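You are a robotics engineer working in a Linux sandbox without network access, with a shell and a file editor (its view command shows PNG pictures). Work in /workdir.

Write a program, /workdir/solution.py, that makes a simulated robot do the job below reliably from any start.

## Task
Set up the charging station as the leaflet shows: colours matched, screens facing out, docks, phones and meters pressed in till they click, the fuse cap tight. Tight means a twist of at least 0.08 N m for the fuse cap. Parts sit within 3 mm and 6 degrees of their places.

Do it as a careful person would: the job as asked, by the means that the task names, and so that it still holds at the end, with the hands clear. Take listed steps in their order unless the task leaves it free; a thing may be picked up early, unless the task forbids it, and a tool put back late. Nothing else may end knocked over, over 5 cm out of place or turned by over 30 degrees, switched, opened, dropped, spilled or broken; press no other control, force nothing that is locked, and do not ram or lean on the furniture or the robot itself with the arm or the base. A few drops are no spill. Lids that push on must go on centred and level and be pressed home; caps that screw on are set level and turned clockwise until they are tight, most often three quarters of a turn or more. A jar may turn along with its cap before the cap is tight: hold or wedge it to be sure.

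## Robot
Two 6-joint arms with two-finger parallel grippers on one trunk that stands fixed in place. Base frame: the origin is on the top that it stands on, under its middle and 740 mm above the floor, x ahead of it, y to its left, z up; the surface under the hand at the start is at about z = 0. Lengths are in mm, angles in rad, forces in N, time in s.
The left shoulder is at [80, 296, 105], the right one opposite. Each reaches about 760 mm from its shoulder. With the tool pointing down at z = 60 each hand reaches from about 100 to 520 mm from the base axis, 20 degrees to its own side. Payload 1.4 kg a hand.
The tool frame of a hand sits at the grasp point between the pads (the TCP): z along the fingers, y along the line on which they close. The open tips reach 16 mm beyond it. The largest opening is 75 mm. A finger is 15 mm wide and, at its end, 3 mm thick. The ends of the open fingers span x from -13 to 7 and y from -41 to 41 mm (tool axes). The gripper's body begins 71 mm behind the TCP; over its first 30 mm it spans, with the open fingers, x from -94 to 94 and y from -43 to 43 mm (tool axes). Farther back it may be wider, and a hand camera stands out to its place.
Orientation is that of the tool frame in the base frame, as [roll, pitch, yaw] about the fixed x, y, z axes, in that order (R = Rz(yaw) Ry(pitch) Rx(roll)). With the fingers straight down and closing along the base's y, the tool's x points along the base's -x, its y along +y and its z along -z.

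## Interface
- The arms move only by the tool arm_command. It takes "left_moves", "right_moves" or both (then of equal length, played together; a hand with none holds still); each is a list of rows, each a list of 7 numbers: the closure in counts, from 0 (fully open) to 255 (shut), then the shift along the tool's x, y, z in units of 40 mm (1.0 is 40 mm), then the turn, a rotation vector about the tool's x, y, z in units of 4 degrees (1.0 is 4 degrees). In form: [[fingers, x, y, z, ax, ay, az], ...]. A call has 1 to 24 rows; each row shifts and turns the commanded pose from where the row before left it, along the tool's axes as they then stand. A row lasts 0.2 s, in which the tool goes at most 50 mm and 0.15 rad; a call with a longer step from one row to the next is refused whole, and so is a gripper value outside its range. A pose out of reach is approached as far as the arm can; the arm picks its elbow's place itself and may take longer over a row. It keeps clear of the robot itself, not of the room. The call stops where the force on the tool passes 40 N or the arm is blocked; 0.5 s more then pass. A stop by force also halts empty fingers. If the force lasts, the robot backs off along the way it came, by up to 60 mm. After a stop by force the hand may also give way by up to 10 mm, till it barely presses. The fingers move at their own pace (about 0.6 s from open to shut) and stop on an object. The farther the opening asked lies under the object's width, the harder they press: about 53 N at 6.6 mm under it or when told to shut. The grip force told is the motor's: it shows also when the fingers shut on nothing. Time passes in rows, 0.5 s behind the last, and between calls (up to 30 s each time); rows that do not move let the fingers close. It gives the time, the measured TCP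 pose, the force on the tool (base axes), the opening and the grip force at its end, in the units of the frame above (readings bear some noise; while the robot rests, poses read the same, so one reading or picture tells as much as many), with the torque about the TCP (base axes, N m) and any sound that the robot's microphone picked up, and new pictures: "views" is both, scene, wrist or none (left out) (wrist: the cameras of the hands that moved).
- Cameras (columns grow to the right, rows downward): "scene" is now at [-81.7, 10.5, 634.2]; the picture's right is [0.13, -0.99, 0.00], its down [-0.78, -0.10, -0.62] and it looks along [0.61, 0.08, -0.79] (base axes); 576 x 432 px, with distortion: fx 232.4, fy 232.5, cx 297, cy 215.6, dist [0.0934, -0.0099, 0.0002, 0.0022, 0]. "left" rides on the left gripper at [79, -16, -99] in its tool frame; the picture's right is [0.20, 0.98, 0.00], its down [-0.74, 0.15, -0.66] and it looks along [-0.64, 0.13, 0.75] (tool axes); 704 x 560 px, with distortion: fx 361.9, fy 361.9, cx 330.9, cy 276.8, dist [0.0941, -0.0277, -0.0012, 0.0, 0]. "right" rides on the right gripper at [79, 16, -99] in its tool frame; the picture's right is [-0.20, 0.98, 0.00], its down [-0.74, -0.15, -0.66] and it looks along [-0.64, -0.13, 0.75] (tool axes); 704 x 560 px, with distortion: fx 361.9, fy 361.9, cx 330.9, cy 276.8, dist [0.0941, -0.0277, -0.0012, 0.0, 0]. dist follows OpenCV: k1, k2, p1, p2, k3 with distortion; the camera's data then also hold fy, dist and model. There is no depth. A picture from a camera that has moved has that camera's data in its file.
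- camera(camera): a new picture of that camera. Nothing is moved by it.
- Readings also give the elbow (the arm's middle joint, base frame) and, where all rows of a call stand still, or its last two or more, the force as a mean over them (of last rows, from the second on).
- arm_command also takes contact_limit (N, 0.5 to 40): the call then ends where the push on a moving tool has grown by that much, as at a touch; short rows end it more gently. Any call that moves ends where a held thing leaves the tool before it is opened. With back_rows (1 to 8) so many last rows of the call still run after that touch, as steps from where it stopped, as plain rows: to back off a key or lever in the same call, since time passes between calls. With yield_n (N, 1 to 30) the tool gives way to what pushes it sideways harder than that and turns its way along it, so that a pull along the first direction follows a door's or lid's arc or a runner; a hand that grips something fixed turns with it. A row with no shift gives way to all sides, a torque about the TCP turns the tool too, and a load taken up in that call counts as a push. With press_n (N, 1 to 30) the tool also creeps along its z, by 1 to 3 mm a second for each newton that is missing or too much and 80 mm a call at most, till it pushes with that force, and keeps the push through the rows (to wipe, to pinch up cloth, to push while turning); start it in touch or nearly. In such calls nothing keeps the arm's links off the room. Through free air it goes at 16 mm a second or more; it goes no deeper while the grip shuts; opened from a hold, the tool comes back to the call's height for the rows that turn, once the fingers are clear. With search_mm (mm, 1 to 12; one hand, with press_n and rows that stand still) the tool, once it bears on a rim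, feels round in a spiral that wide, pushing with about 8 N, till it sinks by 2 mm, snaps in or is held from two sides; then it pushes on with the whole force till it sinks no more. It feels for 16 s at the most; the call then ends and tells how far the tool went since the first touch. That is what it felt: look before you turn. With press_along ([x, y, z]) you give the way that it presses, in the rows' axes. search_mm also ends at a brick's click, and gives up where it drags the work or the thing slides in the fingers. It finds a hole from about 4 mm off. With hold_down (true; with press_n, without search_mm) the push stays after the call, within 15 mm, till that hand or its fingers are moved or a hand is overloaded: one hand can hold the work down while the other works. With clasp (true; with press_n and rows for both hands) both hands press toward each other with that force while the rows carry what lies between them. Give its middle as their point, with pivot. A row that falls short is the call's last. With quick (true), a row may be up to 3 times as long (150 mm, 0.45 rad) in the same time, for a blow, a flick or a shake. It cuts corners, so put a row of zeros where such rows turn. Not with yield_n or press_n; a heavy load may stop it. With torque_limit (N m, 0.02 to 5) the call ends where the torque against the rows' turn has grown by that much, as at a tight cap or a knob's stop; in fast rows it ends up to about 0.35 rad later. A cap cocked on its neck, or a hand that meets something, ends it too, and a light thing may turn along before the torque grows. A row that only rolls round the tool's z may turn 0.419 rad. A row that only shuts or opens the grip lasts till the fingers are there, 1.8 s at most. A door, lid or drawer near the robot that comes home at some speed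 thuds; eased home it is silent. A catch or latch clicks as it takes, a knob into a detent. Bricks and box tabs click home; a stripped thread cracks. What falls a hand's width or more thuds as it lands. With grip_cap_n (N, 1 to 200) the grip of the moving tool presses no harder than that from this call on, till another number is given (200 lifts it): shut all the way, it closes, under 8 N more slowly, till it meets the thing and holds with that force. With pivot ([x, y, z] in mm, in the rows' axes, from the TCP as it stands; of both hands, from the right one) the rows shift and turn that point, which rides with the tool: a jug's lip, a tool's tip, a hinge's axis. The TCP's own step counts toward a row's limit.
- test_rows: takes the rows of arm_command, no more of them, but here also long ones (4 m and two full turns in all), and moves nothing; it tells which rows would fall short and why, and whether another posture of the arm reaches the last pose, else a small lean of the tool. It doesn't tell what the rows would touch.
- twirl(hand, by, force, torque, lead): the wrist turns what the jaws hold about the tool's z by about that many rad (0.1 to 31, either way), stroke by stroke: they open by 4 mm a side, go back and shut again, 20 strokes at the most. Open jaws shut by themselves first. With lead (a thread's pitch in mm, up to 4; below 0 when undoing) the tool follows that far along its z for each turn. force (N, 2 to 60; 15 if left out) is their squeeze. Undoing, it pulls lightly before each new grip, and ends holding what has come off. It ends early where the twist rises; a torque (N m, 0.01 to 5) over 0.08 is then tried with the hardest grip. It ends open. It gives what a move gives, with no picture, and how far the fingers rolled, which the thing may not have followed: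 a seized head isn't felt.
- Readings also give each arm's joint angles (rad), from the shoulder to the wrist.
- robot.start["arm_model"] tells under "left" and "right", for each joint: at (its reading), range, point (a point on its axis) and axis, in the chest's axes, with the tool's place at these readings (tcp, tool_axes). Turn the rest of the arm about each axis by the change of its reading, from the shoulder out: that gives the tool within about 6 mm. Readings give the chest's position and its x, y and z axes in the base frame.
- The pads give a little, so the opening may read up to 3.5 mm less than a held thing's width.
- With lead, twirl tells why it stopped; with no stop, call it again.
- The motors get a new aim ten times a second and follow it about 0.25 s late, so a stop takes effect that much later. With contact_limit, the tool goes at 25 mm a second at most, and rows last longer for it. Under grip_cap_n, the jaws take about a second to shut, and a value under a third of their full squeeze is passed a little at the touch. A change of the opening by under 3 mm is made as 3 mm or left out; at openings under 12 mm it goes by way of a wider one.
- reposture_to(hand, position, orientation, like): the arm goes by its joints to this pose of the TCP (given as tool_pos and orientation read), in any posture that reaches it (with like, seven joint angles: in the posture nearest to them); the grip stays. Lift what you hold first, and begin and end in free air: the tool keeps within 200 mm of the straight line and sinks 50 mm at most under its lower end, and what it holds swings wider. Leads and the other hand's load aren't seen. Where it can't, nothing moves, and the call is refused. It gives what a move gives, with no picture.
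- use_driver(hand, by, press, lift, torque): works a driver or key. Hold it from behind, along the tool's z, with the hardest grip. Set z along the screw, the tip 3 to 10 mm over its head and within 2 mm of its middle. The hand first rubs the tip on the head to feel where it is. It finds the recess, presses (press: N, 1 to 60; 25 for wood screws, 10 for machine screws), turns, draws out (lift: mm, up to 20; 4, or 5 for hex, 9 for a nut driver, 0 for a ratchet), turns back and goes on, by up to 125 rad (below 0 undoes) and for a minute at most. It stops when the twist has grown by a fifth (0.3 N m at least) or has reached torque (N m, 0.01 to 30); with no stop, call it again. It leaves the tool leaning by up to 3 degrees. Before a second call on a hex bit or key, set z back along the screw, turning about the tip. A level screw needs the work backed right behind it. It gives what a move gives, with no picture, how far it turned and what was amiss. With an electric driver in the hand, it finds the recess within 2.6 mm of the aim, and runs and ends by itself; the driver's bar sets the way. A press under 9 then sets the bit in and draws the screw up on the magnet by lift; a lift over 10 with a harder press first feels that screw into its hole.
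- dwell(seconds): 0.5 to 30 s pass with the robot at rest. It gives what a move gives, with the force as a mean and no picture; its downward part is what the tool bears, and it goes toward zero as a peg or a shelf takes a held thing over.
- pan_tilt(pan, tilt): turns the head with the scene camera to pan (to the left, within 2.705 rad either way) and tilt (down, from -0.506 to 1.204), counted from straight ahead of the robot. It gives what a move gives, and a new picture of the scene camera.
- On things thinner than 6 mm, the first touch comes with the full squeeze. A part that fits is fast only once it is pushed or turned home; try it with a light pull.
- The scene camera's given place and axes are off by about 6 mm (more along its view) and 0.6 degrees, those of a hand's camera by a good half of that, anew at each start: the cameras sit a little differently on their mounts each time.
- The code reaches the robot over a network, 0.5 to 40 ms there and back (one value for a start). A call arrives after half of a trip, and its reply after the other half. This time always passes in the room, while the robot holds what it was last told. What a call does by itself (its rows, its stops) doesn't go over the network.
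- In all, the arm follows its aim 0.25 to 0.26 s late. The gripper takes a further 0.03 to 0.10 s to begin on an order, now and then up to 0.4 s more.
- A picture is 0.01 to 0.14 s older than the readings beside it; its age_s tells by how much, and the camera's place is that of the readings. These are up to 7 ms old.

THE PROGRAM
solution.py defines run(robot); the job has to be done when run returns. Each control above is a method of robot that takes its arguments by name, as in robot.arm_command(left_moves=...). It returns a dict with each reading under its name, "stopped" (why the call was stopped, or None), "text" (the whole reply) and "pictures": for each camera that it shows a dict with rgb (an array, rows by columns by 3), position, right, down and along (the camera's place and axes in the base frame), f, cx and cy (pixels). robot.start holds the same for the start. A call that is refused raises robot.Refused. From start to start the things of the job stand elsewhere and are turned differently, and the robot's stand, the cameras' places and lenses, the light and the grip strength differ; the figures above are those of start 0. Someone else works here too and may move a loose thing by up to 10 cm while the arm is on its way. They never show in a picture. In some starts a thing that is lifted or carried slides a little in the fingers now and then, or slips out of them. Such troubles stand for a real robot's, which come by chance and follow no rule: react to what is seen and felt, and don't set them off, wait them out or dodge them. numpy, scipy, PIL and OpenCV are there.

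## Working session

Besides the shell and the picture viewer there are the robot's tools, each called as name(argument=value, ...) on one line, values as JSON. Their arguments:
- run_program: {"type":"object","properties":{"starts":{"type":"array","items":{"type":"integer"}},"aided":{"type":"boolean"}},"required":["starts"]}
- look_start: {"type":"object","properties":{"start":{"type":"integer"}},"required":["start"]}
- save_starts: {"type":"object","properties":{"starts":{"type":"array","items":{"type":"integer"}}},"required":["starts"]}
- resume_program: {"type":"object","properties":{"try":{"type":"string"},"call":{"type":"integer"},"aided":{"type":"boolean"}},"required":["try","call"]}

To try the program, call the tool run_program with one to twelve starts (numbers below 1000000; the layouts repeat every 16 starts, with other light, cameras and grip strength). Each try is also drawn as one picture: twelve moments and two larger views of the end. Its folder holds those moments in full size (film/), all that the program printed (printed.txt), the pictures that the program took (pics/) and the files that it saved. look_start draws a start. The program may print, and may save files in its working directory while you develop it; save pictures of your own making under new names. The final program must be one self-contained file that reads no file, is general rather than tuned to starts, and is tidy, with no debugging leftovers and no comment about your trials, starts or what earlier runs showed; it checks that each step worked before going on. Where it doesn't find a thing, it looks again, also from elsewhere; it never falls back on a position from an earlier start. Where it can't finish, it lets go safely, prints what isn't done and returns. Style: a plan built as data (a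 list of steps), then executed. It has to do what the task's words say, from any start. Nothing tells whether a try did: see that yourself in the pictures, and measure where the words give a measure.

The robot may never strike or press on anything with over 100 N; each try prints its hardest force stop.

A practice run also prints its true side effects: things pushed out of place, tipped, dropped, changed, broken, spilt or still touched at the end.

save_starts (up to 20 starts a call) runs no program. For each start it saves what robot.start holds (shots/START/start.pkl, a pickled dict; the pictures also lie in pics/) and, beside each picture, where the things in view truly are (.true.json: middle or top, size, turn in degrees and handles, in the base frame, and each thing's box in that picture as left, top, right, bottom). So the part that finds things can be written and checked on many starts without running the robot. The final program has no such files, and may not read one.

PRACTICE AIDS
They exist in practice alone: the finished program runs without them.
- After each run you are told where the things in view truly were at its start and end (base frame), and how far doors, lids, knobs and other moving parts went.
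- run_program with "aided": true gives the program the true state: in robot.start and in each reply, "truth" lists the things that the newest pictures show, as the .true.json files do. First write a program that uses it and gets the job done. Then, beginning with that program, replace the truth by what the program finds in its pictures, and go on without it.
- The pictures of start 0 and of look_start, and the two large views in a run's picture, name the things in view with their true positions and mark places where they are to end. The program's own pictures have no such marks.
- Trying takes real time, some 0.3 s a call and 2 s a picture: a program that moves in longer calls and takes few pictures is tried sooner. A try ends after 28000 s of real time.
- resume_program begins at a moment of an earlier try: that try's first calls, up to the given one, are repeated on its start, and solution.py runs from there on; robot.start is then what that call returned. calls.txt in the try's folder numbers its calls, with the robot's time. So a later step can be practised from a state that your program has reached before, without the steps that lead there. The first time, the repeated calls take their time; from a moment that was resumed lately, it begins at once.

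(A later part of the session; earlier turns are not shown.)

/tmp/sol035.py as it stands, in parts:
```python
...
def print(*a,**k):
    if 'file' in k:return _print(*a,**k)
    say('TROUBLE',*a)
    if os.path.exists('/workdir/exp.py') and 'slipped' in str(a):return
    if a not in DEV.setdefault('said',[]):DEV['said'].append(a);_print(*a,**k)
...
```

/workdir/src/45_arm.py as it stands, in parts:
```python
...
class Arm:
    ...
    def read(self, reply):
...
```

```bash
cd /workdir && cat > /tmp/ev.py <<'EOF'
import sys,re,glob
for d in sorted(glob.glob('/workdir/runs/%s_start*'%sys.argv[1])):
    if len(sys.argv)>2 and d[-3:] not in sys.argv[2:]:continue
    try:L=open(d+'/log.txt').read().splitlines()
    except OSError:continue
    print('==',d[-3:]);on=None;cnt=0;last=None
    for l in L:
        m=re.match(r'\s*[\d.]+ (#\d+) +(.*)',l)
        if not m:continue
        x=re.sub(r'np.float64|array|\s(?=\s)|\.\d+','',m[2])
        if x.startswith('LOST'):on=x[5:x.index('[')].strip();cnt=0
        if on and on.split()[-1] in x and x.startswith(('LOST','STRAY','ROUTE','TROUBLE')) and 'slipped' not in x:
            if x.startswith('STRAY') and 'False' in x:x='F'
            if x.startswith('STRAY'):x=m[2][6+len(on):].replace('  ',' ')
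            if x.startswith('TROUBLE'):x=x.split(': ')[-1]
            if x.startswith('ROUTE'):x='R'+x[6+len(on):]
            cnt+=x!='F'
            if cnt<11 and not(x==last!='F'):print(('\n'+m[1]+' '+x[:150]) if x!='F' else ' F',end='')
            last=x
    print()
EOF
python /tmp/ev.py 039 174 177 178 180
```

```text
== 174

#24 LOST fuse [447 13 63] F F F F
#53  True [353.02 165.65 40.27] [0.98 0.  0.19] 0.0 []
#53 R [355 181 37 ] 81 [('left', 't55 z22 w6', ([448, 15]))] F
#57 the fuse was not where it had been
#57 R [360 182 39] 81 [('right', 't40 z22 w6', ([446, 16]))] F
#61 the fuse has moved
#61 no grip was found for the fuse
#61 no fuse got into its seat
#61 the fuse is not in its place
#122 LOST back rest [474 -38 60] F F F
#133  True [494.07 -38.72  5.79] [1.  0.01 0.06] 5.0 [([499.0, -42.0, 4.0], 90)]
#133 R [535 -29 3] 4 [('right', 't50 z42 w50', ([ 353 , -159])), ('right', 't60 z42 w50', ([464, 160]))]
#141 the fingers missed the back rest F F F F F F F F F F
#183  True [523.13 -8.29 55.06] [-0.58 -0.78 -0.25] 0.0 [([500.0, -28.0, 4.0], 90)]
#183 R [511 31 65] -174 [('right', 't90 z42 w4', ([ 277, -159])), ('right', 't60 z42 w4', ([465, 81]))]
#185 the back rest has moved
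#185 R [521. 28 70 ] -178 [('left', 't125 z42 w4', ([ 276, -129])), ('right', 't60 z42 w4', ([464, 82]))] F F F F F F F F F F F F F F F F F
#257  True [509.06 95.85 55.78] [-0.64 -0.38 0.67] 0.0 [([500.0, -28.0, 4.0], 90)]
#257 the back rest was not where it had been
#538 LOST meter [385. 309 58] F
#548  True [381.04 337.34 40.61] [ 1.  -0.03 0.01] 5.0 [([379.0, 333.0, 42.0], 90)]
#548 no grip was found for the meter
#548 R [279 59 9] 12 [('left', 't28 z48 w24', ([384, 314]))]
#634 TROUBLE the meter did not go into its seat; trying another way
#651 R [278 60 9] 12 [('left', 't28 z48 w24', ([384, 314]))]
#699 R [289 12 9] 13 [('left', 't32 z48 w24', ([386, 236]))]
#720 R [300 -34 9] 12 [('left', 't36 z48 w24', ([387, 158]))]
#743 no meter got into its seat
== 177

#24 LOST fuse [ 361 -254 88] F F F F
#53  True [368.92 105.65 19.31] [ 0.8 -0.  0.61] 35.0 [([346.0, -257.0, 5.0], 90)]
#53 no grip was found for the fuse
#53 no fuse got into its seat
#53 no grip was found for the fuse
#53 no fuse got into its seat
#53 the fuse is not in its place
#110 LOST back rest [ 486 -175 55] F
#114  True [ 446.37 -225.92  21.64] [ 0.91 0.39 -0.1 ] 25.0 [([443.0, -231.0, 17.0], 85)]
#114 no grip was found for the back rest
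#114 R [ 508 -300 7] -12 [('right', 't28 z68 w50', ([462, -41]))]
#140 no back rest got into its seat
#140 no grip was found for the back rest
#140 no back rest got into its seat
#331 LOST red phone [439 127 96 ] F
#335  True [431.54 170.3  66.56] [0.03 0.86 0.51] 5.0 [([434.0, 165.0, 67.0], 59)]
#335 R [434 223 34] -2 [('left', 't85 z62 w10', ([314, 215])), ('right', 't65 z62 w10', ([ 453, -118]))]
#349 R [313 216 31] -40 [('right', 't65 z62 w10', ([ 453, -118 ]))]
#372 no grip was found for the red phone
#372 no grip was found for the blue phone
#372 Rone [518 259 6 ] -2 [('left', 't28 z100 w58', ([450, 37]))]
#436 LOST meter [ 335 -269 62] F
#440  True [ 306.17 -290.05  40.81] [-0. 0. 1.] 15.0 []
#440 R [ 306 -290 9] 4 [('right', 't36 z48 w24', ([383 , 36]))]
#461 R [ 297 -194 9] 5 [('right', 't36 z48 w24', ([385, -41 ]))]
#483 R [ 301 -242 9] 5 [('right', 't32 z48 w24', ([ 386, -119]))]
== 178

#233 LOST back rest [ 444 -194 44] F
#237  True [ 462.12 -126.36  42.37] [ 0.6 -0.07 0.8 ] 0.0 []
#237 R [ 474 -247 7] -13 [('right', 't36 z68 w50', ([407, 60]))]
#258 R [ 487 -130 8] 0 [('right', 't16 z68 w50', ([409, -17 ]))] F
#262  True [ 562.7 -133.2  44.99] [-0.02 0.76 0.65] 0.0 []
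#262 the back rest was not where it had been
#262 no grip was found for the back rest
#262 no back rest got into its seat
#262 no grip was found for the back rest
#262 no back rest got into its seat
#485 LOST yellow phone [483 376 116] F F F F F F F F F
#539 the yellow phone was not found
#539 no yellow phone got into its seat F F F F F F F
#571  True [515.6 413.01 91.4 ] [-0.02 0.01 1. ] 5.0 []
#571 R [514 413 29] 12 [('left', 't32 z100 w58', ([395, 139]))]
#586 R [514 413 29] 12 [('left', 't40 z88 w58', ([395, 139]))]
#617 LOST meter [208 -50 40] F
#624  True [179.86 -77.59 41.2 ] [-0.02 0.01 1. ] 15.0 []
#624 R [179 -77 10] 17 [('left', 't28 z48 w24', ([327, 215]))]
#648 R [ 190 -123 9] 14 [('right', 't40 z48 w24', ([329 , 138]))]
#675 R [ 203 -170 10] 13 [('right', 't36 z48 w24', ([331, 60]))]
#696 R [165 -30 10] 18 [('left', 't24 z48 w24', ([178, -77])), ('right', 't36 z48 w24', ([333, -18. ]))]
#710 the meter slid in the fingers
#710 R [164 -30 10] 15 [('left', 't4 z48 w24', ([178, -77])), ('right', 't36 z48 w24', ([333, -17]))]
#732 R [175 -76 10] 15 [('right', 't36 z48 w24', ([333, -17]))]
== 180

#24 LOST fuse [431 -72 65] F
#28  True [ 400.03 -117.56  18.98] [0.12 0.  0.99] 5.0 []
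#28 R [ 401 -117 3] 11 [('right', 't24 z30 w6', ([451, -38]))]
#67 R cap [ 171 -200 2] -0 [('right', 't24 z17 w22', ([451, -39]))]
#505 LOST blue phone [430 140 127] F F F F F
#520  True [318.47 187.41  8.02] [1.  0.04 0.01] 40.0 [([300.0, 194.0, 7.0], 90)]
#520 R [378 202 7] -56 [('left', 't90 z62 w58', ([363 , 413])), ('left', 't75 z62 w58', ([467, 171]))]
#534 R [362 413 6] 22 [('left', 't75 z62 w58', ([467, 171]))]
#559 no grip was found for the blue phone
#559 no grip was found for the yellow phone
#559 no grip was found for the blue phone
#616 LOST meter [399 95 58] F
#627  True [394.95 112.7  45.88] [-0.01 -1.  -0.02] 5.0 [([378.0, 122.0, 48.0], 90)]
#627 R [392 81 46] -5 [('left', 't90 z31 w12', ([296, 183])), ('right', 't60 z31 w12', ([398, 16]))]
#641 R [296 183 16] 90 [('right', 't60 z31 w12', ([398, 16]))]
#668 R [398 16 26] -1 [('left', 't36 z48 w24', ([399 , 94]))]
#694 R [ 291 -157 11] -0 [('right', 't36 z48 w24', ([398, 16]))]
```

```bash
cd /workdir; ls; wc -l src/*.py src_038/*.py; ls runs | tail -15
```

```text
__pycache__
an1.py
an2.py
an3.py
an4.py
an5.py
an6.py
ba0.pkl
ba0.py
ba1.pkl
ba1.py
ba2.pkl
ba2.py
big.py
bl.py
build.py
cal1.py
cal2.pkl
cal2.py
capcheck.py
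coll.py
data.py
db1.py
dev.py
devtail.py
ed.py
exp.py
exp_drop.py
final_v1.py
fing.py
g1.py
g2.py
id1.py
id2.py
kin.py
layouts.pkl
lg.sh
m1.pkl
m1.py
m2.py
mi.py
mi2.py
mksnap.py
mont.py
parts.py
pics
pk.py
plantest.py
plot.py
rp.py
rt1.py
rt2.py
rt3.py
runs
self2.pkl
selfc.py
selfc2.py
selfc3.py
shots
sl.py
slides.py
sm.py
snap.py
solution.py
src
src_019
src_020
src_025
src_027
src_031
src_034
src_037
src_038
st1.py
start0
t.pkl
t.py
t2.py
tb1.py
tb2.py
tb3.py
v
vis.py
xlib.py
    18 src/00_head.py
   147 src/10_geometry.py
   280 src/20_fit.py
    77 src/30_models.py
   182 src/35_spot.py
    99 src/40_chain.py
   250 src/45_arm.py
   108 src/50_survey.py
   245 src/55_room.py
   176 src/60_route.py
   320 src/65_bench.py
   218 src/70_worker.py
   335 src/75_job.py
   147 src/80_plan.py
    18 src_038/00_head.py
   147 src_038/10_geometry.py
   266 src_038/20_fit.py
    75 src_038/30_models.py
   146 src_038/35_spot.py
    99 src_038/40_chain.py
   254 src_038/45_arm.py
   108 src_038/50_survey.py
   245 src_038/55_room.py
   164 src_038/60_route.py
   278 src_038/65_bench.py
   205 src_038/70_worker.py
   327 src_038/75_job.py
   147 src_038/80_plan.py
  5081 total
038_start165
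038_start166
038_start167
038_start168
038_start170
038_start171
038_start172
038_start173
039_start174
039_start176
039_start177
039_start178
039_start179
039_start180
039_start181
```

```bash
cd /workdir; cat src/75_job.py src/80_plan.py
```

```text
# ---------------------------------------------------------------- handling the parts

AIM = {"meter": -1.1, "rest": -0.4}  # where the foot slips in best, from the middle of the mouth
NUDGES = [(0, 0), (0, 0), (-1.5, 0), (1.5, 0), (0, 1.2), (0, -1.2), (-3, 0), (3, 0)]
CAP_OPENING, CAP_SQUEEZE = 40, 30
CAP_TWIST, CAP_GRIND = 0.15, 0.21  # N m: the twist that ends a stroke, and that of fingers sliding round a tight cap


def pushes(down):
    return np.outer(down, (0, 0, -1, 0))


def wiggle(down, aside, twist):
    """Pushes that bear down while they circle sideways and twist to and fro."""
    a = np.arange(10) * np.pi / 4
    circle = np.c_[aside * np.cos(a), aside * np.sin(a), -down + 0 * a, twist * np.sin(1.5 * a)]
    return np.r_[pushes([down / 2, down]), circle, pushes([down / 2])]


class Handler(Worker):
    """Picks parts up and sets them into seats."""

    def turns(self, part, seat):
        """The seat in each of the ways that the part may be turned in it."""
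        turns = range(0, 360, 15) if part.kind in ROUND else (0, 180) if part.kind == "rest" else (0,)
        return [seat.turned(np.radians(turn)) for turn in turns]

    def on_bench(self, part, R, yaws):
        """Seats on the freest spots of the bench, for a part that is turned by R and then by each of the yaws."""
        grid = np.mgrid[-260:-50:25, -400:410:30, 0:1].reshape(3, -1).T + (*self.station.T[:2, 3], BENCH_TOP)
        grid = grid[(grid[:, 0] > 130) & (abs(grid[:, 1]) < 480)]
        T = np.array([pose(spot) for spot in grid])
        space = self.room(self.arms[0]).distance(T, np.array([[0, 0, 40, 0.0]]), [part], 200, floor=False)
        space -= 12 * (abs(grid[:, 0] - self.station.T[0, 3] - MAT_EDGE) < 22)
        for spot in part.trail + [part.T[:3, 3]] if part.T is not None else []:
            space -= 30 * (norm(grid - spot) < 20)
        spots = grid[space >= min(48, np.sort(space)[-16])]
        spots = spots[::len(spots) // 60 + 1]
        return [Seat(None, resting(part, R, spot, yaw)) for spot in spots for yaw in np.radians(yaws)]

    def free_seats(self, part):
        """The empty slots and holes that hold a part of this kind upright."""
        holes = [self.seats[part.kind, bay].loosely() for bay in BAYS if part.kind in ("rest", "meter")]
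        if lies_flat(part):
            holes += [self.seats["fuse"]] * (part is self.fuse)
            holes += [self.seats["phone", bay].loosely() for bay in BAYS
                      if part.kind == "phone" and at_home(self.docks[bay])]
        return [seat for seat in self.slots.get(part.kind, []) + holes if not self.occupant(seat)]

    def stages(self, part, hops):
        """Seats where a part can be set down for a change of grip."""
        if part.kind in self.slots and not lies_flat(part):
            return [turned for seat in self.free_seats(part) for turned in self.turns(part, seat)]
        yaws = (-40, 0, 40, 90, -90, 135, -135, 180)
        return self.on_bench(part, face_of(part.T), yaws if hops > 2 or has_fallen(part) else yaws[:3])

    def refuges(self, arm, face):
        """Seats for the held part as it is held, those within easy reach first: holes, slots, the bare bench."""
        part = arm.held
        own = self.stages(part, 1) if part.kind in self.slots else []
        firm, light = ([seat for seat in own if seat.base.kind == kind] for kind in ("station", "rack"))
        for seats in (firm, light, self.on_bench(part, face, range(0, 360, 45))):
            margins = [arm.solve(self.holding(arm, seat, 0))[1][0] for seat in seats]
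            yield from [seats[k] for k in np.argsort(margins)[::-1][:8] if margins[k] > 0.03]

    def tasks(self, part, seat):
        """Sets of grips, each with the seats that it is to bring the part into. A fallen part is first stood up."""
        if not has_fallen(part):
            return [([grip for arm in self.arms for grip in grips_for(part, arm)], self.turns(part, seat))]
        face = face_of(part.T)
        if lies_flat(part):
            turns = np.radians(range(0, 360, 30 if part.kind in ROUND else 180))
            return [([grip for arm in self.arms for grip in lying_grips(part, arm, face[2])],
                     [seat.turned(turn) for seat in self.free_seats(part) for turn in turns])]
        return [([grip for arm in self.arms for grip in tumbling_grips(part, arm, face[2], ahead)],
                 self.on_bench(part, face @ rot(np.cross(ahead, face[2]), np.radians(TUMBLE)), range(0, 360, 30)))
                for ahead in ((X, -X, Y, -Y) if face[2, 2] < -0.5 else (Z,))]

    def route(self, parts, seat, fewest=1):
        """Which of the parts is best brought into the seat, and by which legs (grip, seat)."""
        rooms, best = {arm: self.room(arm) for arm in self.arms}, (np.inf, [], None)
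        routers = [Router(part, *task, rooms, self.setbacks) for part in parts for task in self.tasks(part, seat)]
        for hops in range(fewest, 4):
            for router in routers if best[0] > REGRIP * hops else []:
                stages = self.stages(router.part, hops) if hops > 1 else ()
                best = min(best, (*router.route(stages, hops), router.part), key=lambda way: way[0])
        for part in parts if not best[1] and parts[0].kind == "dock" else []:
            face = face_of(part.T)
            grips = [grip for arm in self.arms for grip in narrow_grips(part, arm, face[2])]
            router = Router(part, grips, self.on_bench(part, face, range(0, 360, 60)), rooms, self.setbacks)
            best = (*router.route((), 1), part)
        if not best[1]:
            raise Trouble(f"no grip was found for the {parts[0].name}", parts[0] if lies_flat(parts[0]) else None)
        return best[2], best[1]

    def way_to(self, part, grip):
        """The opening that keeps the fingers farthest from a part and its neighbours, and the shift that leads away."""
        room, T = self.room(grip.arm).with_thing(part, part.T), part.T @ grip.T

        def spare(opening):
            fingers = np.concatenate(hand_balls(grip.arm.side, round(opening))[:2])
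            outside = room.distance(T[None], fingers, [part], floor=False)[0]
            return min(outside, (opening - grip.width) / 2) + opening / 20

        for opening in sorted({min(grip.opening + more, WIDEST) for more in (0, 3, 6, 9)}, key=spare, reverse=True):
            way = room.way_out(T, opening, least=-1)
            if way:
                return opening, (way[-1] - T)[:3, 3]
        raise Trouble(f"the way to the {part.name} is blocked")

    def hover(self, part, grip):
        """Takes the open hand to just above a part, by way of a look at it. Gives the opening."""
        arm, planned, (opening, away) = grip.arm, part.T, self.way_to(part, grip)
        self.travel(arm, arm.solve(shifted(planned @ grip.T, away))[0][0], opening, look=True)
        view = self.hand_view(arm)
        if not self.recognise(view, part) and view.hidden(apply(part.T, part.corners), self.others(part)).mean() < 0.7:
            self.find(part)
            raise Trouble(f"the {part.name} was not where it had been")
        if norm(gap(planned, part.T) * np.repeat([1, 60], 3)) > 14:
            raise Trouble(f"the {part.name} has moved")
        T = part.T @ grip.T
        if arm.solve([T, shifted(T, (part.seat.depth + 10) * Z)])[1].min() < 0.02:
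            raise Trouble(f"the {part.name} is out of reach with this grip")
        overlap = apply(part.T, part.corners)[:, 2].max() - apply(T, FINGERTIP)[2]
        arm.follow(arm.line(shifted(T, away * min((overlap + 4) / max(away[2], 1), 1))), 0.3)
        return opening

    def close_on(self, part, grip):
        """Lowers the open hand over a part and shuts it. A hand that is held up on the way goes no farther."""
        arm, opening, dig = grip.arm, self.hover(part, grip), 4 * lies_flat(part)

        def within(mm):
            return norm(apply(part.T @ grip.T, PINCH) - apply(arm.tool, PINCH)) < mm

        arm.follow(arm.line(shifted(part.T @ grip.T, 5 * Z)), 0.13, look=True)
        if within(14):
            self.see(self.hand_view(arm), part)
            arm.reach(shifted(part.T @ grip.T, -dig * Z))
        there = within(5 + dig)
        arm.set_fingers(0) if there else arm.settle()
        if not there or abs(arm.opening + 1 - grip.width) > 3:
            arm.set_fingers(opening)
            self.unsure.add(part)
            raise Trouble(f"the fingers missed the {part.name}")

    def pick(self, part, grip):
        """Lifts a part out of its seat. One that slides in the fingers and is left behind is set down again."""
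        arm, seat = grip.arm, part.seat
        self.close_on(part, grip)
        in_hand = inv(arm.tool) @ part.T
        part.trail.append(part.T[:3, 3])
        arm.held, arm.width, part.T, part.seat = part, arm.opening, None, None
        arm.in_hand = squared(in_hand, apply(grip.T, PINCH), part.kind in ROUND)
        arm.hold_doubt, arm.clicked = None, False
        rise = seat.depth + 10
        clear = part.trail[-1][2] + rise
        for _ in range(3):
            arm.follow(arm.line(shifted(arm.tool, rise * Z)), 0.15, look=True)
            self.hand_view(arm)
            rise = clear - apply(arm.tool, arm.foot)[2]
            if rise < 6:
                break
            if rise > 10 and has_slid(grip):
                arm.follow(arm.line(self.holding(arm, seat, 0)), 0.1)
                self.release(arm, seat.loosely())
                raise Trouble(f"the {part.name} slid in the fingers")

    def holding(self, arm, seat, height):
        """The tool's pose that holds the part at a height above its place in a seat."""
        return shifted(seat.T, height * Z) @ inv(arm.in_hand)

    def look_at(self, arm, seat):
        """How the held part lies from its place in a seat. Once it is down there, it cannot sink in the fingers."""
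        in_hand, doubt, view = arm.in_hand, arm.hold_doubt, self.hand_view(arm)
        if gap(seat.T, arm.tool @ in_hand)[2] < seat.mouth + 1 and gap(in_hand, arm.in_hand)[2] < -1.2:
            arm.in_hand, arm.hold_doubt = in_hand, doubt
        if seat.base and seat.base is not self.station:
            self.track(view, seat.base)
        return gap(seat.T, arm.tool @ arm.in_hand)

    def place(self, arm, seat):
        part, seated = arm.held, self.holding(arm, seat, 0)
        way = self.room(arm).way_out(seated, arm.opening, (part, arm.in_hand), seat.depth + 10, least=-1)
        if way is None:
            raise Trouble(f"the way to the seat of the {part.name} is blocked")
        self.travel(arm, arm.solve(way[-1])[0][0], look=True)
        self.look_at(arm, seat)
        if seat.base:
            self.enter(arm, seat)
            if part is not self.cap:
                self.push_home(arm, seat)
        else:
            arm.reach(self.holding(arm, seat, 6))
            arm.lower(seat.T[:3, 3], 4)
        self.release(arm, seat.loosely() if seat.clicks and not arm.clicked else seat)

    def line_up(self, arm, seat):
        """Brings the held part to just above its seat."""
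        arm.settle()
        arm.follow(arm.line(self.holding(arm, seat, seat.depth + 15)), 0.2)
        for _ in range(3):
            arm.follow(arm.line(self.holding(arm, seat, seat.depth + 7)), 0.1, look=True)
            miss = self.look_at(arm, seat)
            if arm.solve(self.holding(arm, seat, 0))[1][0] < 0:
                raise Trouble(f"the {arm.held.name} cannot reach its seat as it is held")
            if norm(miss[:2]) < 4 and norm(miss[3:]) < 0.03 and miss[2] > seat.depth + 2:
                return

    def enter(self, arm, seat):
        """Brings the part's foot into its seat. It is in once it is seen there, or holds against a light pull."""
        for nudge in NUDGES:
            self.line_up(arm, seat)
            rim = apply(seat.T, (nudge[0] + AIM.get(arm.held.kind, 0), nudge[1], seat.mouth))
            arm.steer(rim)
            arm.lower(rim, 5, look=True)
            if arm.held is self.cap:
                self.start_thread(arm, seat)
            elif self.feel_in(arm, seat):
                return
            sunk = gap(seat.T, arm.tool @ arm.in_hand)[2] < seat.mouth + 2
            arm.settle()
            if not arm.comes_free(shifted(arm.tool, 12 * Z), 0.15, 6) and sunk:
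                return
        raise Trouble(f"the {arm.held.name} did not go into its seat")

    def feel_in(self, arm, seat):
        """Wiggles a part on the rim of its seat and says whether it has gone in. A rack may be dragged along."""
        share = 0.45 if seat.base.kind == "rack" else 1
        for feel in (wiggle(4, 3 * share, 0.12 * share), wiggle(8, 2.5 * share, 0.3 * share), None):
            miss = self.look_at(arm, seat)
            if seat.base.kind == "rack" and 4.5 <= norm(miss[:2]) < 15 and -4 < miss[2] < seat.mouth - 8:
                self.put(seat.base, shifted(seat.base.T, seat.T[:3, :2] @ miss[:2]), level_doubt(3, 2))
                return True
            if arm.clicked or norm(miss[:2]) < 4.5 and -4 < miss[2] < max(seat.mouth - 2.8, 1.8):
                return True
            if feel is None or norm(miss[:2]) > 3.5 or miss[2] > seat.mouth - 0.8 and feel[1, 2] < -4:
                return False
            arm.press(arm.angles, feel, look=True)

    def start_thread(self, arm, seat):
        """Wiggles the cap down on to its neck and gives it the first bit of a turn."""
        arm.press(arm.angles, wiggle(4, 3, 0.12))
        turn = seat.T @ pose(-3 * Z, rot(Z, np.radians(-15))) @ inv(seat.T)
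        arm.follow(arm.line(turn @ arm.tool), 0.3)

    def push_home(self, arm, seat):
        """Pushes the part down as far as it goes: harder and harder until it clicks, if it is to click."""
        arm.follow(arm.line(self.holding(arm, seat, 0)), 0.1)
        home = arm.solve(self.holding(arm, seat, 0))[0][0]
        if seat.drop:
            return
        for force in range(6, 39, 4) if seat.clicks else (4, 8, 12) if seat.home else (3, 5):
            stopped = arm.press(home, pushes([force - 2, force]))
            miss = gap(seat.T, arm.tool @ arm.in_hand)
            astray = norm(miss[:2]) > 5 + force / 3 or miss[2] < -5 - force / 2
            if arm.clicked or astray or not seat.clicks and miss[2] < 0.5:
                break
        arm.press(home, pushes(np.linspace(4 if stopped else force, 2, 2 + force // 5)[1:]), look=True)
        if seat.clicks and not arm.clicked:
            arm.settle()
        miss = self.look_at(arm, seat)
        if not arm.clicked and (norm(miss[:2]) > 5 or abs(miss[2]) > max(seat.mouth, 6)):
            raise Trouble(f"the {arm.held.name} gave way beside its seat")

    def release(self, arm, seat):
        """Lets go of the part, draws the hand back and sees whether the part stands as it should."""
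        arm.settle()
        part, arm.held = arm.held, None
        opening = min(arm.opening + 12, WIDEST)
        arm.set_fingers(opening)
        self.seat(part, seat)
        way = self.room(arm).way_out(arm.tool, opening, least=-30) or [shifted(arm.tool, 30 * Z)]
        arm.follow(arm.line(way[-1]), 0.17, look=True)
        if face_of(seat.T)[2] @ seat.T[2, :3] < 0.97:
            self.unsure.add(part)
            self.recognise(self.hand_view(arm), part)
        elif not self.see(self.hand_view(arm), part) and part.kind != "cap":
            any(self.recognise(view, part) for view in self.views_of(part, 95, 2))
        if seat.home and not self.sits(part):
            part.seat = seat.loosely()

    def sits(self, part):
        """Whether a part lies well within what is allowed round its seat."""
        miss = gap(shifted(part.seat.T, -part.seat.drop * Z), part.T)
        return part.kind in ROUND or norm(miss[:3]) < 2.2 and norm(miss[3:]) < 0.08

    def set_down(self, arm, seats, face):
        """Sets the held part into the first of the seats that takes it, or else wherever there is room."""
        for seat in itertools.chain(seats, self.refuges(arm, face)):
            try:
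                return self.place(arm, seat)
            except Trouble as trouble:
                if arm.held is None or arm.has_lost():
                    raise
                self.setbacks[arm].append(self.holding(arm, seat, 0))
                print(f"{trouble}; trying another way")
        raise Trouble(f"there is no place for the {arm.held.name}")

    def advance(self, parts, seat, fewest=1):
        """Carries one of the parts a leg of its way into a seat, and tells which. If it slides, it is put back."""
        self.make_sure(parts)
        part, legs = self.route(list(filter(has_fallen, parts))[:1] or parts, seat, fewest)
        (grip, goal), origin = legs[0], part.seat
        self.setbacks[grip.arm].append(part.T @ grip.T)
        self.pick(part, grip)
        self.setbacks[grip.arm].pop()
        self.set_down(grip.arm, (origin, goal) if has_slid(grip) else (goal, origin), face_of(origin.T))
        return part

    def install(self, parts, seat):
        """Brings one of the parts into its home, by way of other places if need be."""
        under = self.fuse if self.cap in parts else seat.base
        if under is not self.station and not at_home(under):
            raise Trouble(f"the {under.name} is not in its place")
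        name, parts = parts[0].name, [part for part in parts if not at_home(part) and part not in self.missing]
        for _ in range(8 * bool(parts)):
            parts = [self.advance(parts, seat)]
            if at_home(parts[0]):
                return
        raise Trouble(f"no {name} got into its seat")


def has_slid(grip):
    """Whether the held part is pinched a long way from where the grip was to take it."""
    return norm(apply(inv(grip.arm.in_hand), PINCH) - apply(grip.T, PINCH)) > 12


def squared(in_hand, point, round_part):
    """A part's pose in the hand once the shut fingers have centred it and turned it flat against them."""
    R = in_hand[:3, :3]
    across = unit(Y - R[:, 2] * R[1, 2]) if round_part else max([*R.T, *-R.T], key=lambda axis: axis[1])
    R = Rotation.from_rotvec(np.cross(across, Y)).as_matrix() @ R
    return pose(apply(in_hand, point) * (1, 0, 1) - R @ point, R)


# ---------------------------------------------------------------- the job

Step = collections.namedtuple("Step", "what action arguments needed", defaults=[True])


class Job(Handler):
    """The steps of the job."""

    def around_cap(self, tilt, headings, sink=0.0):
        """Tool poses that pinch the cap on its neck."""
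        centre = apply(self.seats["cap"].T, HANDLING["cap"][0][0]) - sink * Z
        return np.array([pose(centre, tool_axes(heading, tilt)) @ pose(-PINCH) for heading in headings])

    def sweep(self):
        """The arm, tilt and headings of the best clockwise stroke round the cap."""
        headings, strokes = np.arange(150, -151, -10), []
        for arm, tilt in itertools.product(self.arms, (8, 16, 24, 32)):
            q, margin = arm.solve(self.around_cap(tilt, headings))
            fine = (margin > 0.08) & (self.room(arm).clearance(q, CAP_OPENING, without=[self.cap, self.fuse]) > 1)
            for first, count in itertools.product(range(len(headings)), range(3, 16)):
                part = slice(first, first + count)
                if first + count <= len(headings) and fine[part].all() and abs(np.diff(q[part], axis=0)).max() < 0.45:
                    cost = tilt / 15 + abs(headings[part].mean()) / 40 + 3 * np.exp(-margin[part].min() / 0.12)
                    strokes.append((cost - 4 * np.log(count), arm, tilt, headings[part]))
        if not strokes:
            raise Trouble("no hand can turn the cap")
        return min(strokes, key=lambda stroke: stroke[0])[1:]

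    def stroke(self, arm, tilt, headings, pace):
        """Turns the cap through the headings. Gives how many degrees it went, and whether it then held."""
        arm.settle()
        arm.reach(self.around_cap(tilt, headings[:1])[0], 3)
        arm.set_fingers(0, grip_cap_n=CAP_SQUEEZE)
        start, gripped = arm.tool, abs(arm.opening + 1 - HANDLING["cap"][2]) < 3
        held = gripped and arm.follow(arm.solve(self.around_cap(tilt, headings, 3.5))[0], pace, torque_limit=CAP_TWIST)
        turned, twist = np.degrees(-yaw_of(arm.tool @ inv(start))), arm.reply[arm.side + "_moment"][2]
        arm.set_fingers(CAP_OPENING, grip_cap_n=200)
        if not gripped:
            raise Trouble("the fingers missed the fuse cap")
        back = [heading for heading in headings if heading > headings[0] - turned][::-1] or headings[:1]
        arm.follow(arm.solve(self.around_cap(tilt, back, -4))[0], look=True)
        self.hand_view(arm)
        return (0, True) if twist > CAP_GRIND else (turned, "torque" in (held or ""))

    def tighten(self):
        """Turns the cap clockwise, stroke by stroke, until it holds against two strokes running."""
        if not at_home(self.cap):
            raise Trouble("the fuse cap is not on the holder")
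        arm, tilt, headings = self.sweep()
        start = self.around_cap(tilt, headings[:1], -4)[0]
        way = self.room(arm).way_out(start, CAP_OPENING, least=-1) or [shifted(start, 40 * Z)]
        self.travel(arm, arm.solve(way[-1])[0][0], CAP_OPENING, look=True)
        self.hand_view(arm)
        arm.follow(arm.line(start), 0.3, look=True)
        self.hand_view(arm)
        total, held = 0.0, False
        while total < 6 * 360:
            before = held
            turned, held = self.stroke(arm, tilt, *((headings[:4], 0.25) if before else (headings, 0.8)))
            total += max(turned, 20)
            if before and held and turned < 20:
                return
        raise Trouble("the fuse cap did not get tight")

    def fetch(self, bay):
        """Brings a dock forward if it lies behind the station, where the back rests would bar the way to it."""
        dock = self.docks[bay]
        if dock.T is not None and dock not in self.missing:
            x, y, _ = apply(inv(self.station.T), dock.T[:3, 3])
            if x > 60 and -230 < y < 200:
                self.advance([dock], self.seats["dock", bay], fewest=2)

    def recover(self):
        """Opens a hand that has lost its part. One that has no place for its part first lowers it till it touches."""
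        for arm in self.arms:
            if arm.held:
                part, place, slipped, arm.held = arm.held, arm.tool @ arm.in_hand, arm.has_lost(), None
                if not slipped:
                    height = apply(place, part.corners)[:, 2].min()
                    arm.follow(arm.line(shifted(arm.tool, -height * Z)), 0.1, contact_limit=15)
                arm.set_fingers(min(arm.width + 12, WIDEST))
                self.lost(part, place)

    def lost(self, part, place):
        """Notes where a part that has left the hand is likely to be: in a seat right below, or else on the bench."""
        below = [seat for seat in self.free_seats(part) if norm((seat.T - place)[:2, 3]) < 30]
        if below:
            self.seat(part, min(self.turns(part, below[0]), key=lambda seat: norm(gap(seat.T, place)[3:])))
            self.unsure.add(part)
        else:
            self.suspect(part, np.r_[place[:2, 3], BENCH_TOP])

    def plan(self):
        """The stages in the leaflet's order, each a list of steps that may be taken in any order."""
        def far_first(kind):
            rack = self.racks[kind].T
            return sorted(BAYS, key=lambda bay: 0 if rack is None else -norm((self.seats[kind, bay].T - rack)[:3, 3]))

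        def fill(what, parts, bay):
            return Step(what, self.install, (parts, self.seats[parts[0].kind, bay]))

        front_first = sorted(BAYS, key=lambda bay: self.phones[bay].seat.offset[0, 3])
        return [
            [Step(f"aiming the {arm.side} hand", self.calibrate, (arm,), needed=False) for arm in self.arms],
            [Step("the fuse", self.install, ([self.fuse], self.seats["fuse"]))],
            [Step("the fuse cap", self.install, ([self.cap], self.seats["cap"]))],
            [Step("tightening the fuse cap", self.tighten, ())],
            [Step(f"fetching the {bay} dock", self.fetch, (bay,), needed=False) for bay in BAYS],
            [fill(f"the {bay} bay's back rest", self.rests, bay) for bay in far_first("rest")],
            [fill(f"the {bay} dock", [self.docks[bay]], bay) for bay in BAYS],
            [fill(f"the {bay} phone", [self.phones[bay]], bay) for bay in front_first],
            [fill(f"the {bay} bay's meter", self.meters, bay) for bay in far_first("meter")],
            [Step(f"clearing the {arm.side} hand", self.park, (arm,)) for arm in self.arms],
        ]

    def attempt(self, step):
        """Takes a step, and takes it again where something went wrong. Says whether it was done."""
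        for _ in range(3):
            try:
                step.action(*step.arguments)
                return True
            except (Trouble, self.robot.Refused) as trouble:
                print(f"{step.what}: {trouble}")
                self.recover()
                if isinstance(trouble, Trouble) and trouble.part:
                    self.missing.add(trouble.part)
        return False

    def work_through(self, steps):
        """Takes the steps of a stage; those that fail get more turns after the others. Gives those that stay undone."""
        for turn in itertools.count():
            self.missing.clear()
            left = [step for step in steps if not self.attempt(step) and step.needed]
            if not left or turn and len(left) == len(steps):
                return left
            steps = left


def run(robot):
    job = Job(robot)
    if not job.attempt(Step("surveying the bench", job.survey_bench, ())):
        print("not done: everything")
        return
    undone = [step.what for stage in job.plan() for step in job.work_through(stage)]
    print("not done: " + ", ".join(undone) if undone else "done")
```

```bash
cd /workdir; diff -u src_038/65_bench.py src/65_bench.py; diff -u src_038/70_worker.py src/70_worker.py
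```

```text
--- src_038/65_bench.py	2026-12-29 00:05:45.274549817 +0000
+++ src/65_bench.py	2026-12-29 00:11:02.581787395 +0000
@@ -264,6 +264,48 @@
         part.hunches.append(best.T)
         return best if misfit < rival - 0.035 or backing >= 3 else None
 
+    def stray_guesses(self, view, part, spot=None):
+        """How the patches of a view, or those near a spot, may be the body of a part: (mm off, pose of its middle)."""
+        bay, body = part.name.split()[0], part.shape.solids[0]
+        alike = [self.docks[bay]] if bay in BAYS else [self.leaflet, self.fuse, *self.rests, *self.meters]
+        known = [(apply(thing.T, thing.corners), 0) for thing in alike if thing.T is not None and thing is not part]
+        known += [(apply(self.station.T, label(bay).points), 0)] if bay in BAYS else []
+        return [guess for outline in spot_outlines(view, bay, 2 * body.radius, known)
+                if spot is None or norm((view.on_level(outline, 20).mean(0) - spot)[:2]) < 160
+                for guess in outline_poses(view, body.points - body.middle, outline)]
+
+    def stray_fits(self, views, part, spot=None):
+        """The fits, view by view, of the pose that best explains a part that has fallen anyhow."""
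+        body, others, tried, found = part.shape.solids[0], self.others(part), [], [(0, [])]
+        shape = part.shape + METER_PLUG if part.kind == "meter" else part.shape
+        guesses = [(*guess, view) for view in views for guess in self.stray_guesses(view, part, spot)]
+        for _, T, first in sorted(guesses, key=lambda guess: guess[0]):
+            P = apply(T, body.points - body.middle)
+            if len(tried) == 10 or any(norm(P[:, None] - Q).min(1).max() < 4 + body.radius / 8 for Q in tried):
+                continue
+            tried.append(P)
+            for flip in (np.eye(3), *rot(np.eye(3), np.pi)):
+                fits = fit_in_turn(sorted(views, key=lambda view: view is not first), shape, T @ pose(R=flip), others)
+                score = sum(1.6 * fit.found - 0.6 * fit.count for fit in fits) * (1 + 0.1 * fits[0].T[2, 2])
+                if -8 < apply(fits[0].T, part.corners)[:, 2].min() < STATION_TOP + 8:
+                    found.append((score, [fit for fit in fits if fit.support > 0.66 and fit.seen > 0.3]))
+        return max(found, key=lambda way: way[0])[1]
+
+    def see_stray(self, view, part):
+        """Looks for a part that has fallen anyhow. It is found once two of the latest views agree on its pose."""
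+        part.views = part.views[-2:] + [view]
+        fits = self.stray_fits(part.views, part, part.T[:3, 3])
+        if fits:
+            T = fits[-1].T
+            if part.kind in ROUND:
+                T = T @ pose(R=rot(Z, np.arctan2(T[2, 1], T[2, 0])))
+            self.put(part, shifted(T, max(BENCH_TOP - apply(T, part.corners)[:, 2].min(), 0) * Z), spread(2, 2))
+            lifted = np.array([shifted(part.T, height * Z) for height in range(0, 45, 5)])
+            part.seat.depth = 5.0 * (self.room(view.arm).distance(lifted, part.balls, [part]) > 1).argmax()
+        if len(fits) > 1:
+            part.views = []
+        return len(fits) > 1
+
     def sort_phones(self, view):
         """Tells by their colours which phone stands in which slot of the rack. Says whether the view left no doubt."""
         bays = [bay for bay, phone in self.phones.items() if phone in self.parts_in(self.racks["phone"])]
--- src_038/70_worker.py	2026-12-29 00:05:45.274613347 +0000
+++ src/70_worker.py	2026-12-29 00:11:02.583817353 +0000
@@ -142,9 +142,10 @@
     def find(self, part):
         """Looks at a part from near by, and searches for it if it is not there."""
         for _ in itertools.chain([part] * (part.T is not None), self.search(part)):
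-            if any(self.recognise(view, part) for view in self.views_of(part, 95, 3)):
+            distance = 95 if part.kind in LOOSE or part.seat.base else 150
+            if any(self.recognise(view, part) for view in self.views_of(part, distance, 3)):
                 return
-        raise Missing(part)
+        raise Trouble(f"the {part.name} was not found", part)
 
     def recognise(self, view, part):
         """Whether a view shows a part, where it is believed to be or not far from there."""
@@ -154,8 +155,10 @@
                      or self.spot_rack(view, base) and self.see_in_rack(view, part))
         elif part not in self.unsure and self.see(view, part):
             found = True
-        elif base or part.kind not in LOOSE:
+        elif base:
             found = self.see_askew(view, part)
+        elif part.kind not in LOOSE:
+            found = self.see_stray(view, part)
         else:
             away = lambda spot: norm((spot - part.T[:3, 3])[:2])
             near = sorted([spot for spot in self.blobs(view, part) if away(spot) < 140][:2], key=away)
@@ -185,20 +188,30 @@
                 self.see(view, other)
         return self.see(view, part)
 
+    def overviews(self):
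+        """Views of the whole bench: from the head, then from the hands."""
+        for view in self.head_views():
+            self.see(view, self.station)
+            yield view
+        for spot in PATROL:
+            yield from self.views_of(apply(self.station.T, spot), 150, 1)
+
     def search(self, part):
-        """Looks over the bench with the head, then with the hands. Yields whenever the part has a new likely place."""
-        base, tried = part.seat.base if part.seat else None, []
-        if base is None and part.kind not in LOOSE or base and base.kind != "rack":
+        """Yields whenever a part has a new likely place: in its rack, fallen from its seat, anywhere on the bench."""
+        base, tried = part.seat and part.seat.base, []
+        if base and base.kind == "rack":
+            finds = (view for view in self.overviews()
+                     if (self.spot_rack(view, base) or not view.arm) and part.T is not None)
+            yield from itertools.islice(finds, 4)
+        if part.T is None and base:
             return
-        patrol = (view for spot in PATROL for view in self.views_of(apply(self.station.T, spot), 150, 1))
-        for view in itertools.chain(self.head_views(), patrol):
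-            if not view.arm:
-                self.see(view, self.station)
-            if base:
-                if (self.spot_rack(view, base) or not view.arm) and part.T is not None:
-                    yield part
-                continue
-            for spot in self.blobs(view, part)[:2]:
+        if base:
+            self.suspect(part, np.r_[part.T[:2, 3], BENCH_TOP])
+            yield part
+        for view in self.overviews():
+            spots = (self.blobs(view, part)[:2] if part.kind in LOOSE else
+                     [np.r_[apply(fit.T, part.middle)[:2], BENCH_TOP] for fit in self.stray_fits([view], part)])
+            for spot in spots:
                 if all(norm(spot - other) > 30 for other in tried):
                     tried.append(spot)
                     self.suspect(part, spot)
```

```bash
cd /workdir; diff -u src_038/60_route.py src/60_route.py; diff -u src_038/35_spot.py src/35_spot.py; diff -u src_038/20_fit.py src/20_fit.py; diff -u src_038/45_arm.py src/45_arm.py; diff -u src_038/30_models.py src/30_models.py
```

```text
--- src_038/60_route.py	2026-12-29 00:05:45.274500447 +0000
+++ src/60_route.py	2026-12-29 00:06:08.792975111 +0000
@@ -56,8 +56,20 @@
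             for grip in side_grips(part, arm, up, ahead, range(-40, 41, 8), high * up + aside * ahead, 7)]
 
 
+def lying_grips(part, arm, up):
+    """Grips with the very fingertips, on a long part that lies flat."""
+    half, length = np.ptp(part.corners @ up) / 2, np.ptp(part.corners[:, 2])
+    return [grip for high, aside in itertools.product({3, max(13.5 - half, 3), 16 - half}, (0, 0.2 * length))
+            for grip in side_grips(part, arm, up, Z, range(-60, 61, 5), high * up + aside * Z)]
+
+
 def has_fallen(part):
-    return lean_of(part.T) > np.pi / 4
+    return part.T is not None and lean_of(part.T) > np.pi / 4
+
+
+def lies_flat(part):
+    """Whether a part has fallen that cannot stand by itself."""
+    return part.kind not in LOOSE and has_fallen(part)
 
 
 def foot_in_sight(grip):
--- src_038/35_spot.py	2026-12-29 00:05:45.274394337 +0000
+++ src/35_spot.py	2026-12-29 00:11:02.582179074 +0000
@@ -125,16 +125,21 @@
         return ((filled - self.colour) ** 2 + 0.3 * uneven).sum() / (self.colour.sum() + 1)
 
 
-def spot_blobs(view, look, size, level, known):
-    """Places of patches of one look and about this size, the best first. known: (points, margin) to leave out."""
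-    mask = (colour_maps(view)[look] > 0.5).astype(np.uint8)
+def blot_out(view, image, known):
+    """Clears the pixels of known things, given as (points, margin)."""
     for points, margin in known:
         inside = apply(inv(view.T), points)[:, 2] > 10
         if inside.sum() > 2:
             hull = cv2.convexHull(np.rint(view.project(points[inside])).astype(np.int32))
-            cv2.fillConvexPoly(mask, hull, 0)
+            cv2.fillConvexPoly(image, hull, 0)
             width = int(2 * margin * view.focus[0] / norm(points.mean(0) - view.T[:3, 3]))
-            cv2.polylines(mask, [hull], True, 0, max(1, width))
+            cv2.polylines(image, [hull], True, 0, max(1, width))
+    return image
+
+
+def spot_blobs(view, look, size, level, known):
+    """Places of patches of one look and about this size, the best first."""
+    mask = blot_out(view, (colour_maps(view)[look] > 0.5).astype(np.uint8), known)
     _, _, stats, middles = cv2.connectedComponentsWithStats(cv2.morphologyEx(mask, cv2.MORPH_OPEN, np.ones((2, 2))))
     found = []
     for (_, _, wide, high, area), uv in zip(stats[1:], middles[1:]):
@@ -144,3 +149,34 @@
         if (spot[:2] > BENCH[0]).all() and (spot[:2] < BENCH[1]).all() and 0.04 < share < 2.5:
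             found.append((np.exp(-abs(np.log(share))) * min(1, area / max(wide, high) ** 2 / 0.5), spot))
     return [spot for _, spot in sorted(found, key=lambda f: -f[0])]
+
+
+def spot_outlines(view, look, size, known):
+    """The outlines of patches of about this size that stand out by one of the colours, or else by being light."""
+    shade = colour_maps(view)[look] if look in COLOURS else view.image.min(2) / view.image.max()
+    finder = cv2.MSER_create(4, 30, 40000, 0.5, 0.3)
+    finder.setPass2Only(True)
+    for pixels in finder.detectRegions(blot_out(view, (255 * shade).astype(np.uint8), known))[0]:
+        outline = cv2.convexHull(pixels)[:, 0]
+        ground = view.on_level(outline, 20)
+        if 0.5 < norm(ground[:, None] - ground).max() / size < 2:
+            yield outline
+
+
+def outline_poses(view, corners, outline):
+    """Poses near the bench that give a convex body an outline, each with how many mm it is off."""
+    rays, chance = unit(view.rays(outline)), np.random.default_rng(0)
+    ahead = unit(rays.max(0) + rays.min(0))
+    ways = rot(ahead, np.arange(24) * np.pi / 12) @ unit(np.cross(ahead, view.T[:3, 0]))
+    A = np.c_[(rays @ ways.T / (rays @ ahead)[:, None]).max(0), -ways]
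+    turns, far = Rotation.random(1500, chance), 300.0
+    for shake in (0.15, 0.08, 0.04, 0):
+        P = corners @ turns.as_matrix().transpose(0, 2, 1)
+        reach = (P @ ways.T / (1 + P @ ahead / far)[..., None]).max(1)
+        x = reach @ np.linalg.pinv(A, 1e-6).T
+        middles = view.T[:3, 3] + x[:, :1] * ahead + x[:, 1:]
+        off = (reach - x @ A.T).std(1) + 0.05 * np.maximum(abs(middles[:, 2] + P[..., 2].min(1) - 20) - 25, 0)
+        best = np.argsort(off)[:40]
+        far, found = max(x[best[0], 0], 150), [(off[k], pose(middles[k], turns[k].as_matrix())) for k in best]
+        turns = Rotation.from_rotvec(chance.normal(0, shake, (400, 3))) * turns[np.tile(best, 10)]
+    return found
--- src_038/20_fit.py	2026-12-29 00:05:45.274102217 +0000
+++ src/20_fit.py	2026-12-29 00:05:45.296346949 +0000
@@ -264,3 +264,17 @@
         self.T = self.T @ step(d)
         self.hits = (abs(offset - edges.J @ d) < 1.0) & (trust > 0.3)
         self.found, self.support, self.seen = self.hits.sum(), self.hits.mean(), edges.count / edges.total
+
+
+def fit_in_turn(views, shape, middle, others):
+    """Fits a shape to one view after another, from a pose of the middle of its body that the first view gave."""
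+    back = pose(-shape.solids[0].middle)
+    T, A, sight = middle @ back, carry_over(back), unit(apply(inv(middle), views[0].T[:3, 3]))
+    cov, fits = A @ (spread(2, 5) + block_diag(100 * np.outer(sight, sight), np.zeros((3, 3)))) @ A.T, []
+    for view in views:
+        fits.append(Fit(view, shape, T, cov, others))
+        if fits[-1].support > 0.5:
+            T, cov = fits[-1].T, 2 * fits[-1].cov + A @ spread(1.5, 1.5) @ A.T
+        elif view is views[0]:
+            break
+    return fits
--- src_038/45_arm.py	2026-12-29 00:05:45.274646757 +0000
+++ src/45_arm.py	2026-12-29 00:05:45.295923819 +0000
@@ -14,14 +14,10 @@
 
 
 class Trouble(Exception):
-    """Something did not go as planned."""
+    """Something did not go as planned. part is one that cannot be had for now."""
 
-
-class Missing(Trouble):
-    """A part is nowhere to be seen."""
-
-    def __init__(self, part):
-        super().__init__(f"the {part.name} was not found")
+    def __init__(self, text, part=None):
+        super().__init__(text)
         self.part = part
 
 
--- src_038/30_models.py	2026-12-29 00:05:45.274151487 +0000
+++ src/30_models.py	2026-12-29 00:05:45.295314079 +0000
@@ -37,7 +37,8 @@
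 def phone_shape(colour):
     return Shape([slab(0, (0, 0, 62), 29, 62, 5, 8.4, 1, colour)],
                  frame_marks((-5, 0, 62), 58 * Z, 25.75 * Y, "not " + colour, corner=6)
-                 + frame_marks((-5, 0, 85.6), 8.2 * Z, 15.3 * Y, "light"))
+                 + frame_marks((-5, 0, 85.6), 8.2 * Z, 15.3 * Y, "light")
+                 + frame_marks((5, -14.3, 106), 10 * Y, 12 * Z, "not " + colour, corner=3))
 
 
 REST = Shape([slab(0, (0, 0, 42.5), 25, 42.5, 2, 6.5, 0.5, "any")])
@@ -45,6 +46,7 @@
               frame_marks((-6.05, 0, 35.87), 19.59 * Z, 9.66 * Y, "dark")
               + frame_marks((-6.05, 0, 43.24), 9.58 * Z, 8.1 * Y, "light")
               + frame_marks((0, 0, 62.1), 2.25 * X, 6.12 * Y, "dark"))
+METER_PLUG = Shape([box(2.25, 6, (0, 11), "any")])
 FUSE = Shape([drum(3.07, (0, 32), "any", sides=12)],
              ring_marks(3.1, 32, "any", on_top=True) + ring_marks(3.07, 26.3, "any") + ring_marks(3.07, 5.7, "any"))
 CAP = Shape([Solid(np.r_[drum(10.95, (0, 18.7)).points, drum(9.6, (0, 20)).points], "dark")])
```

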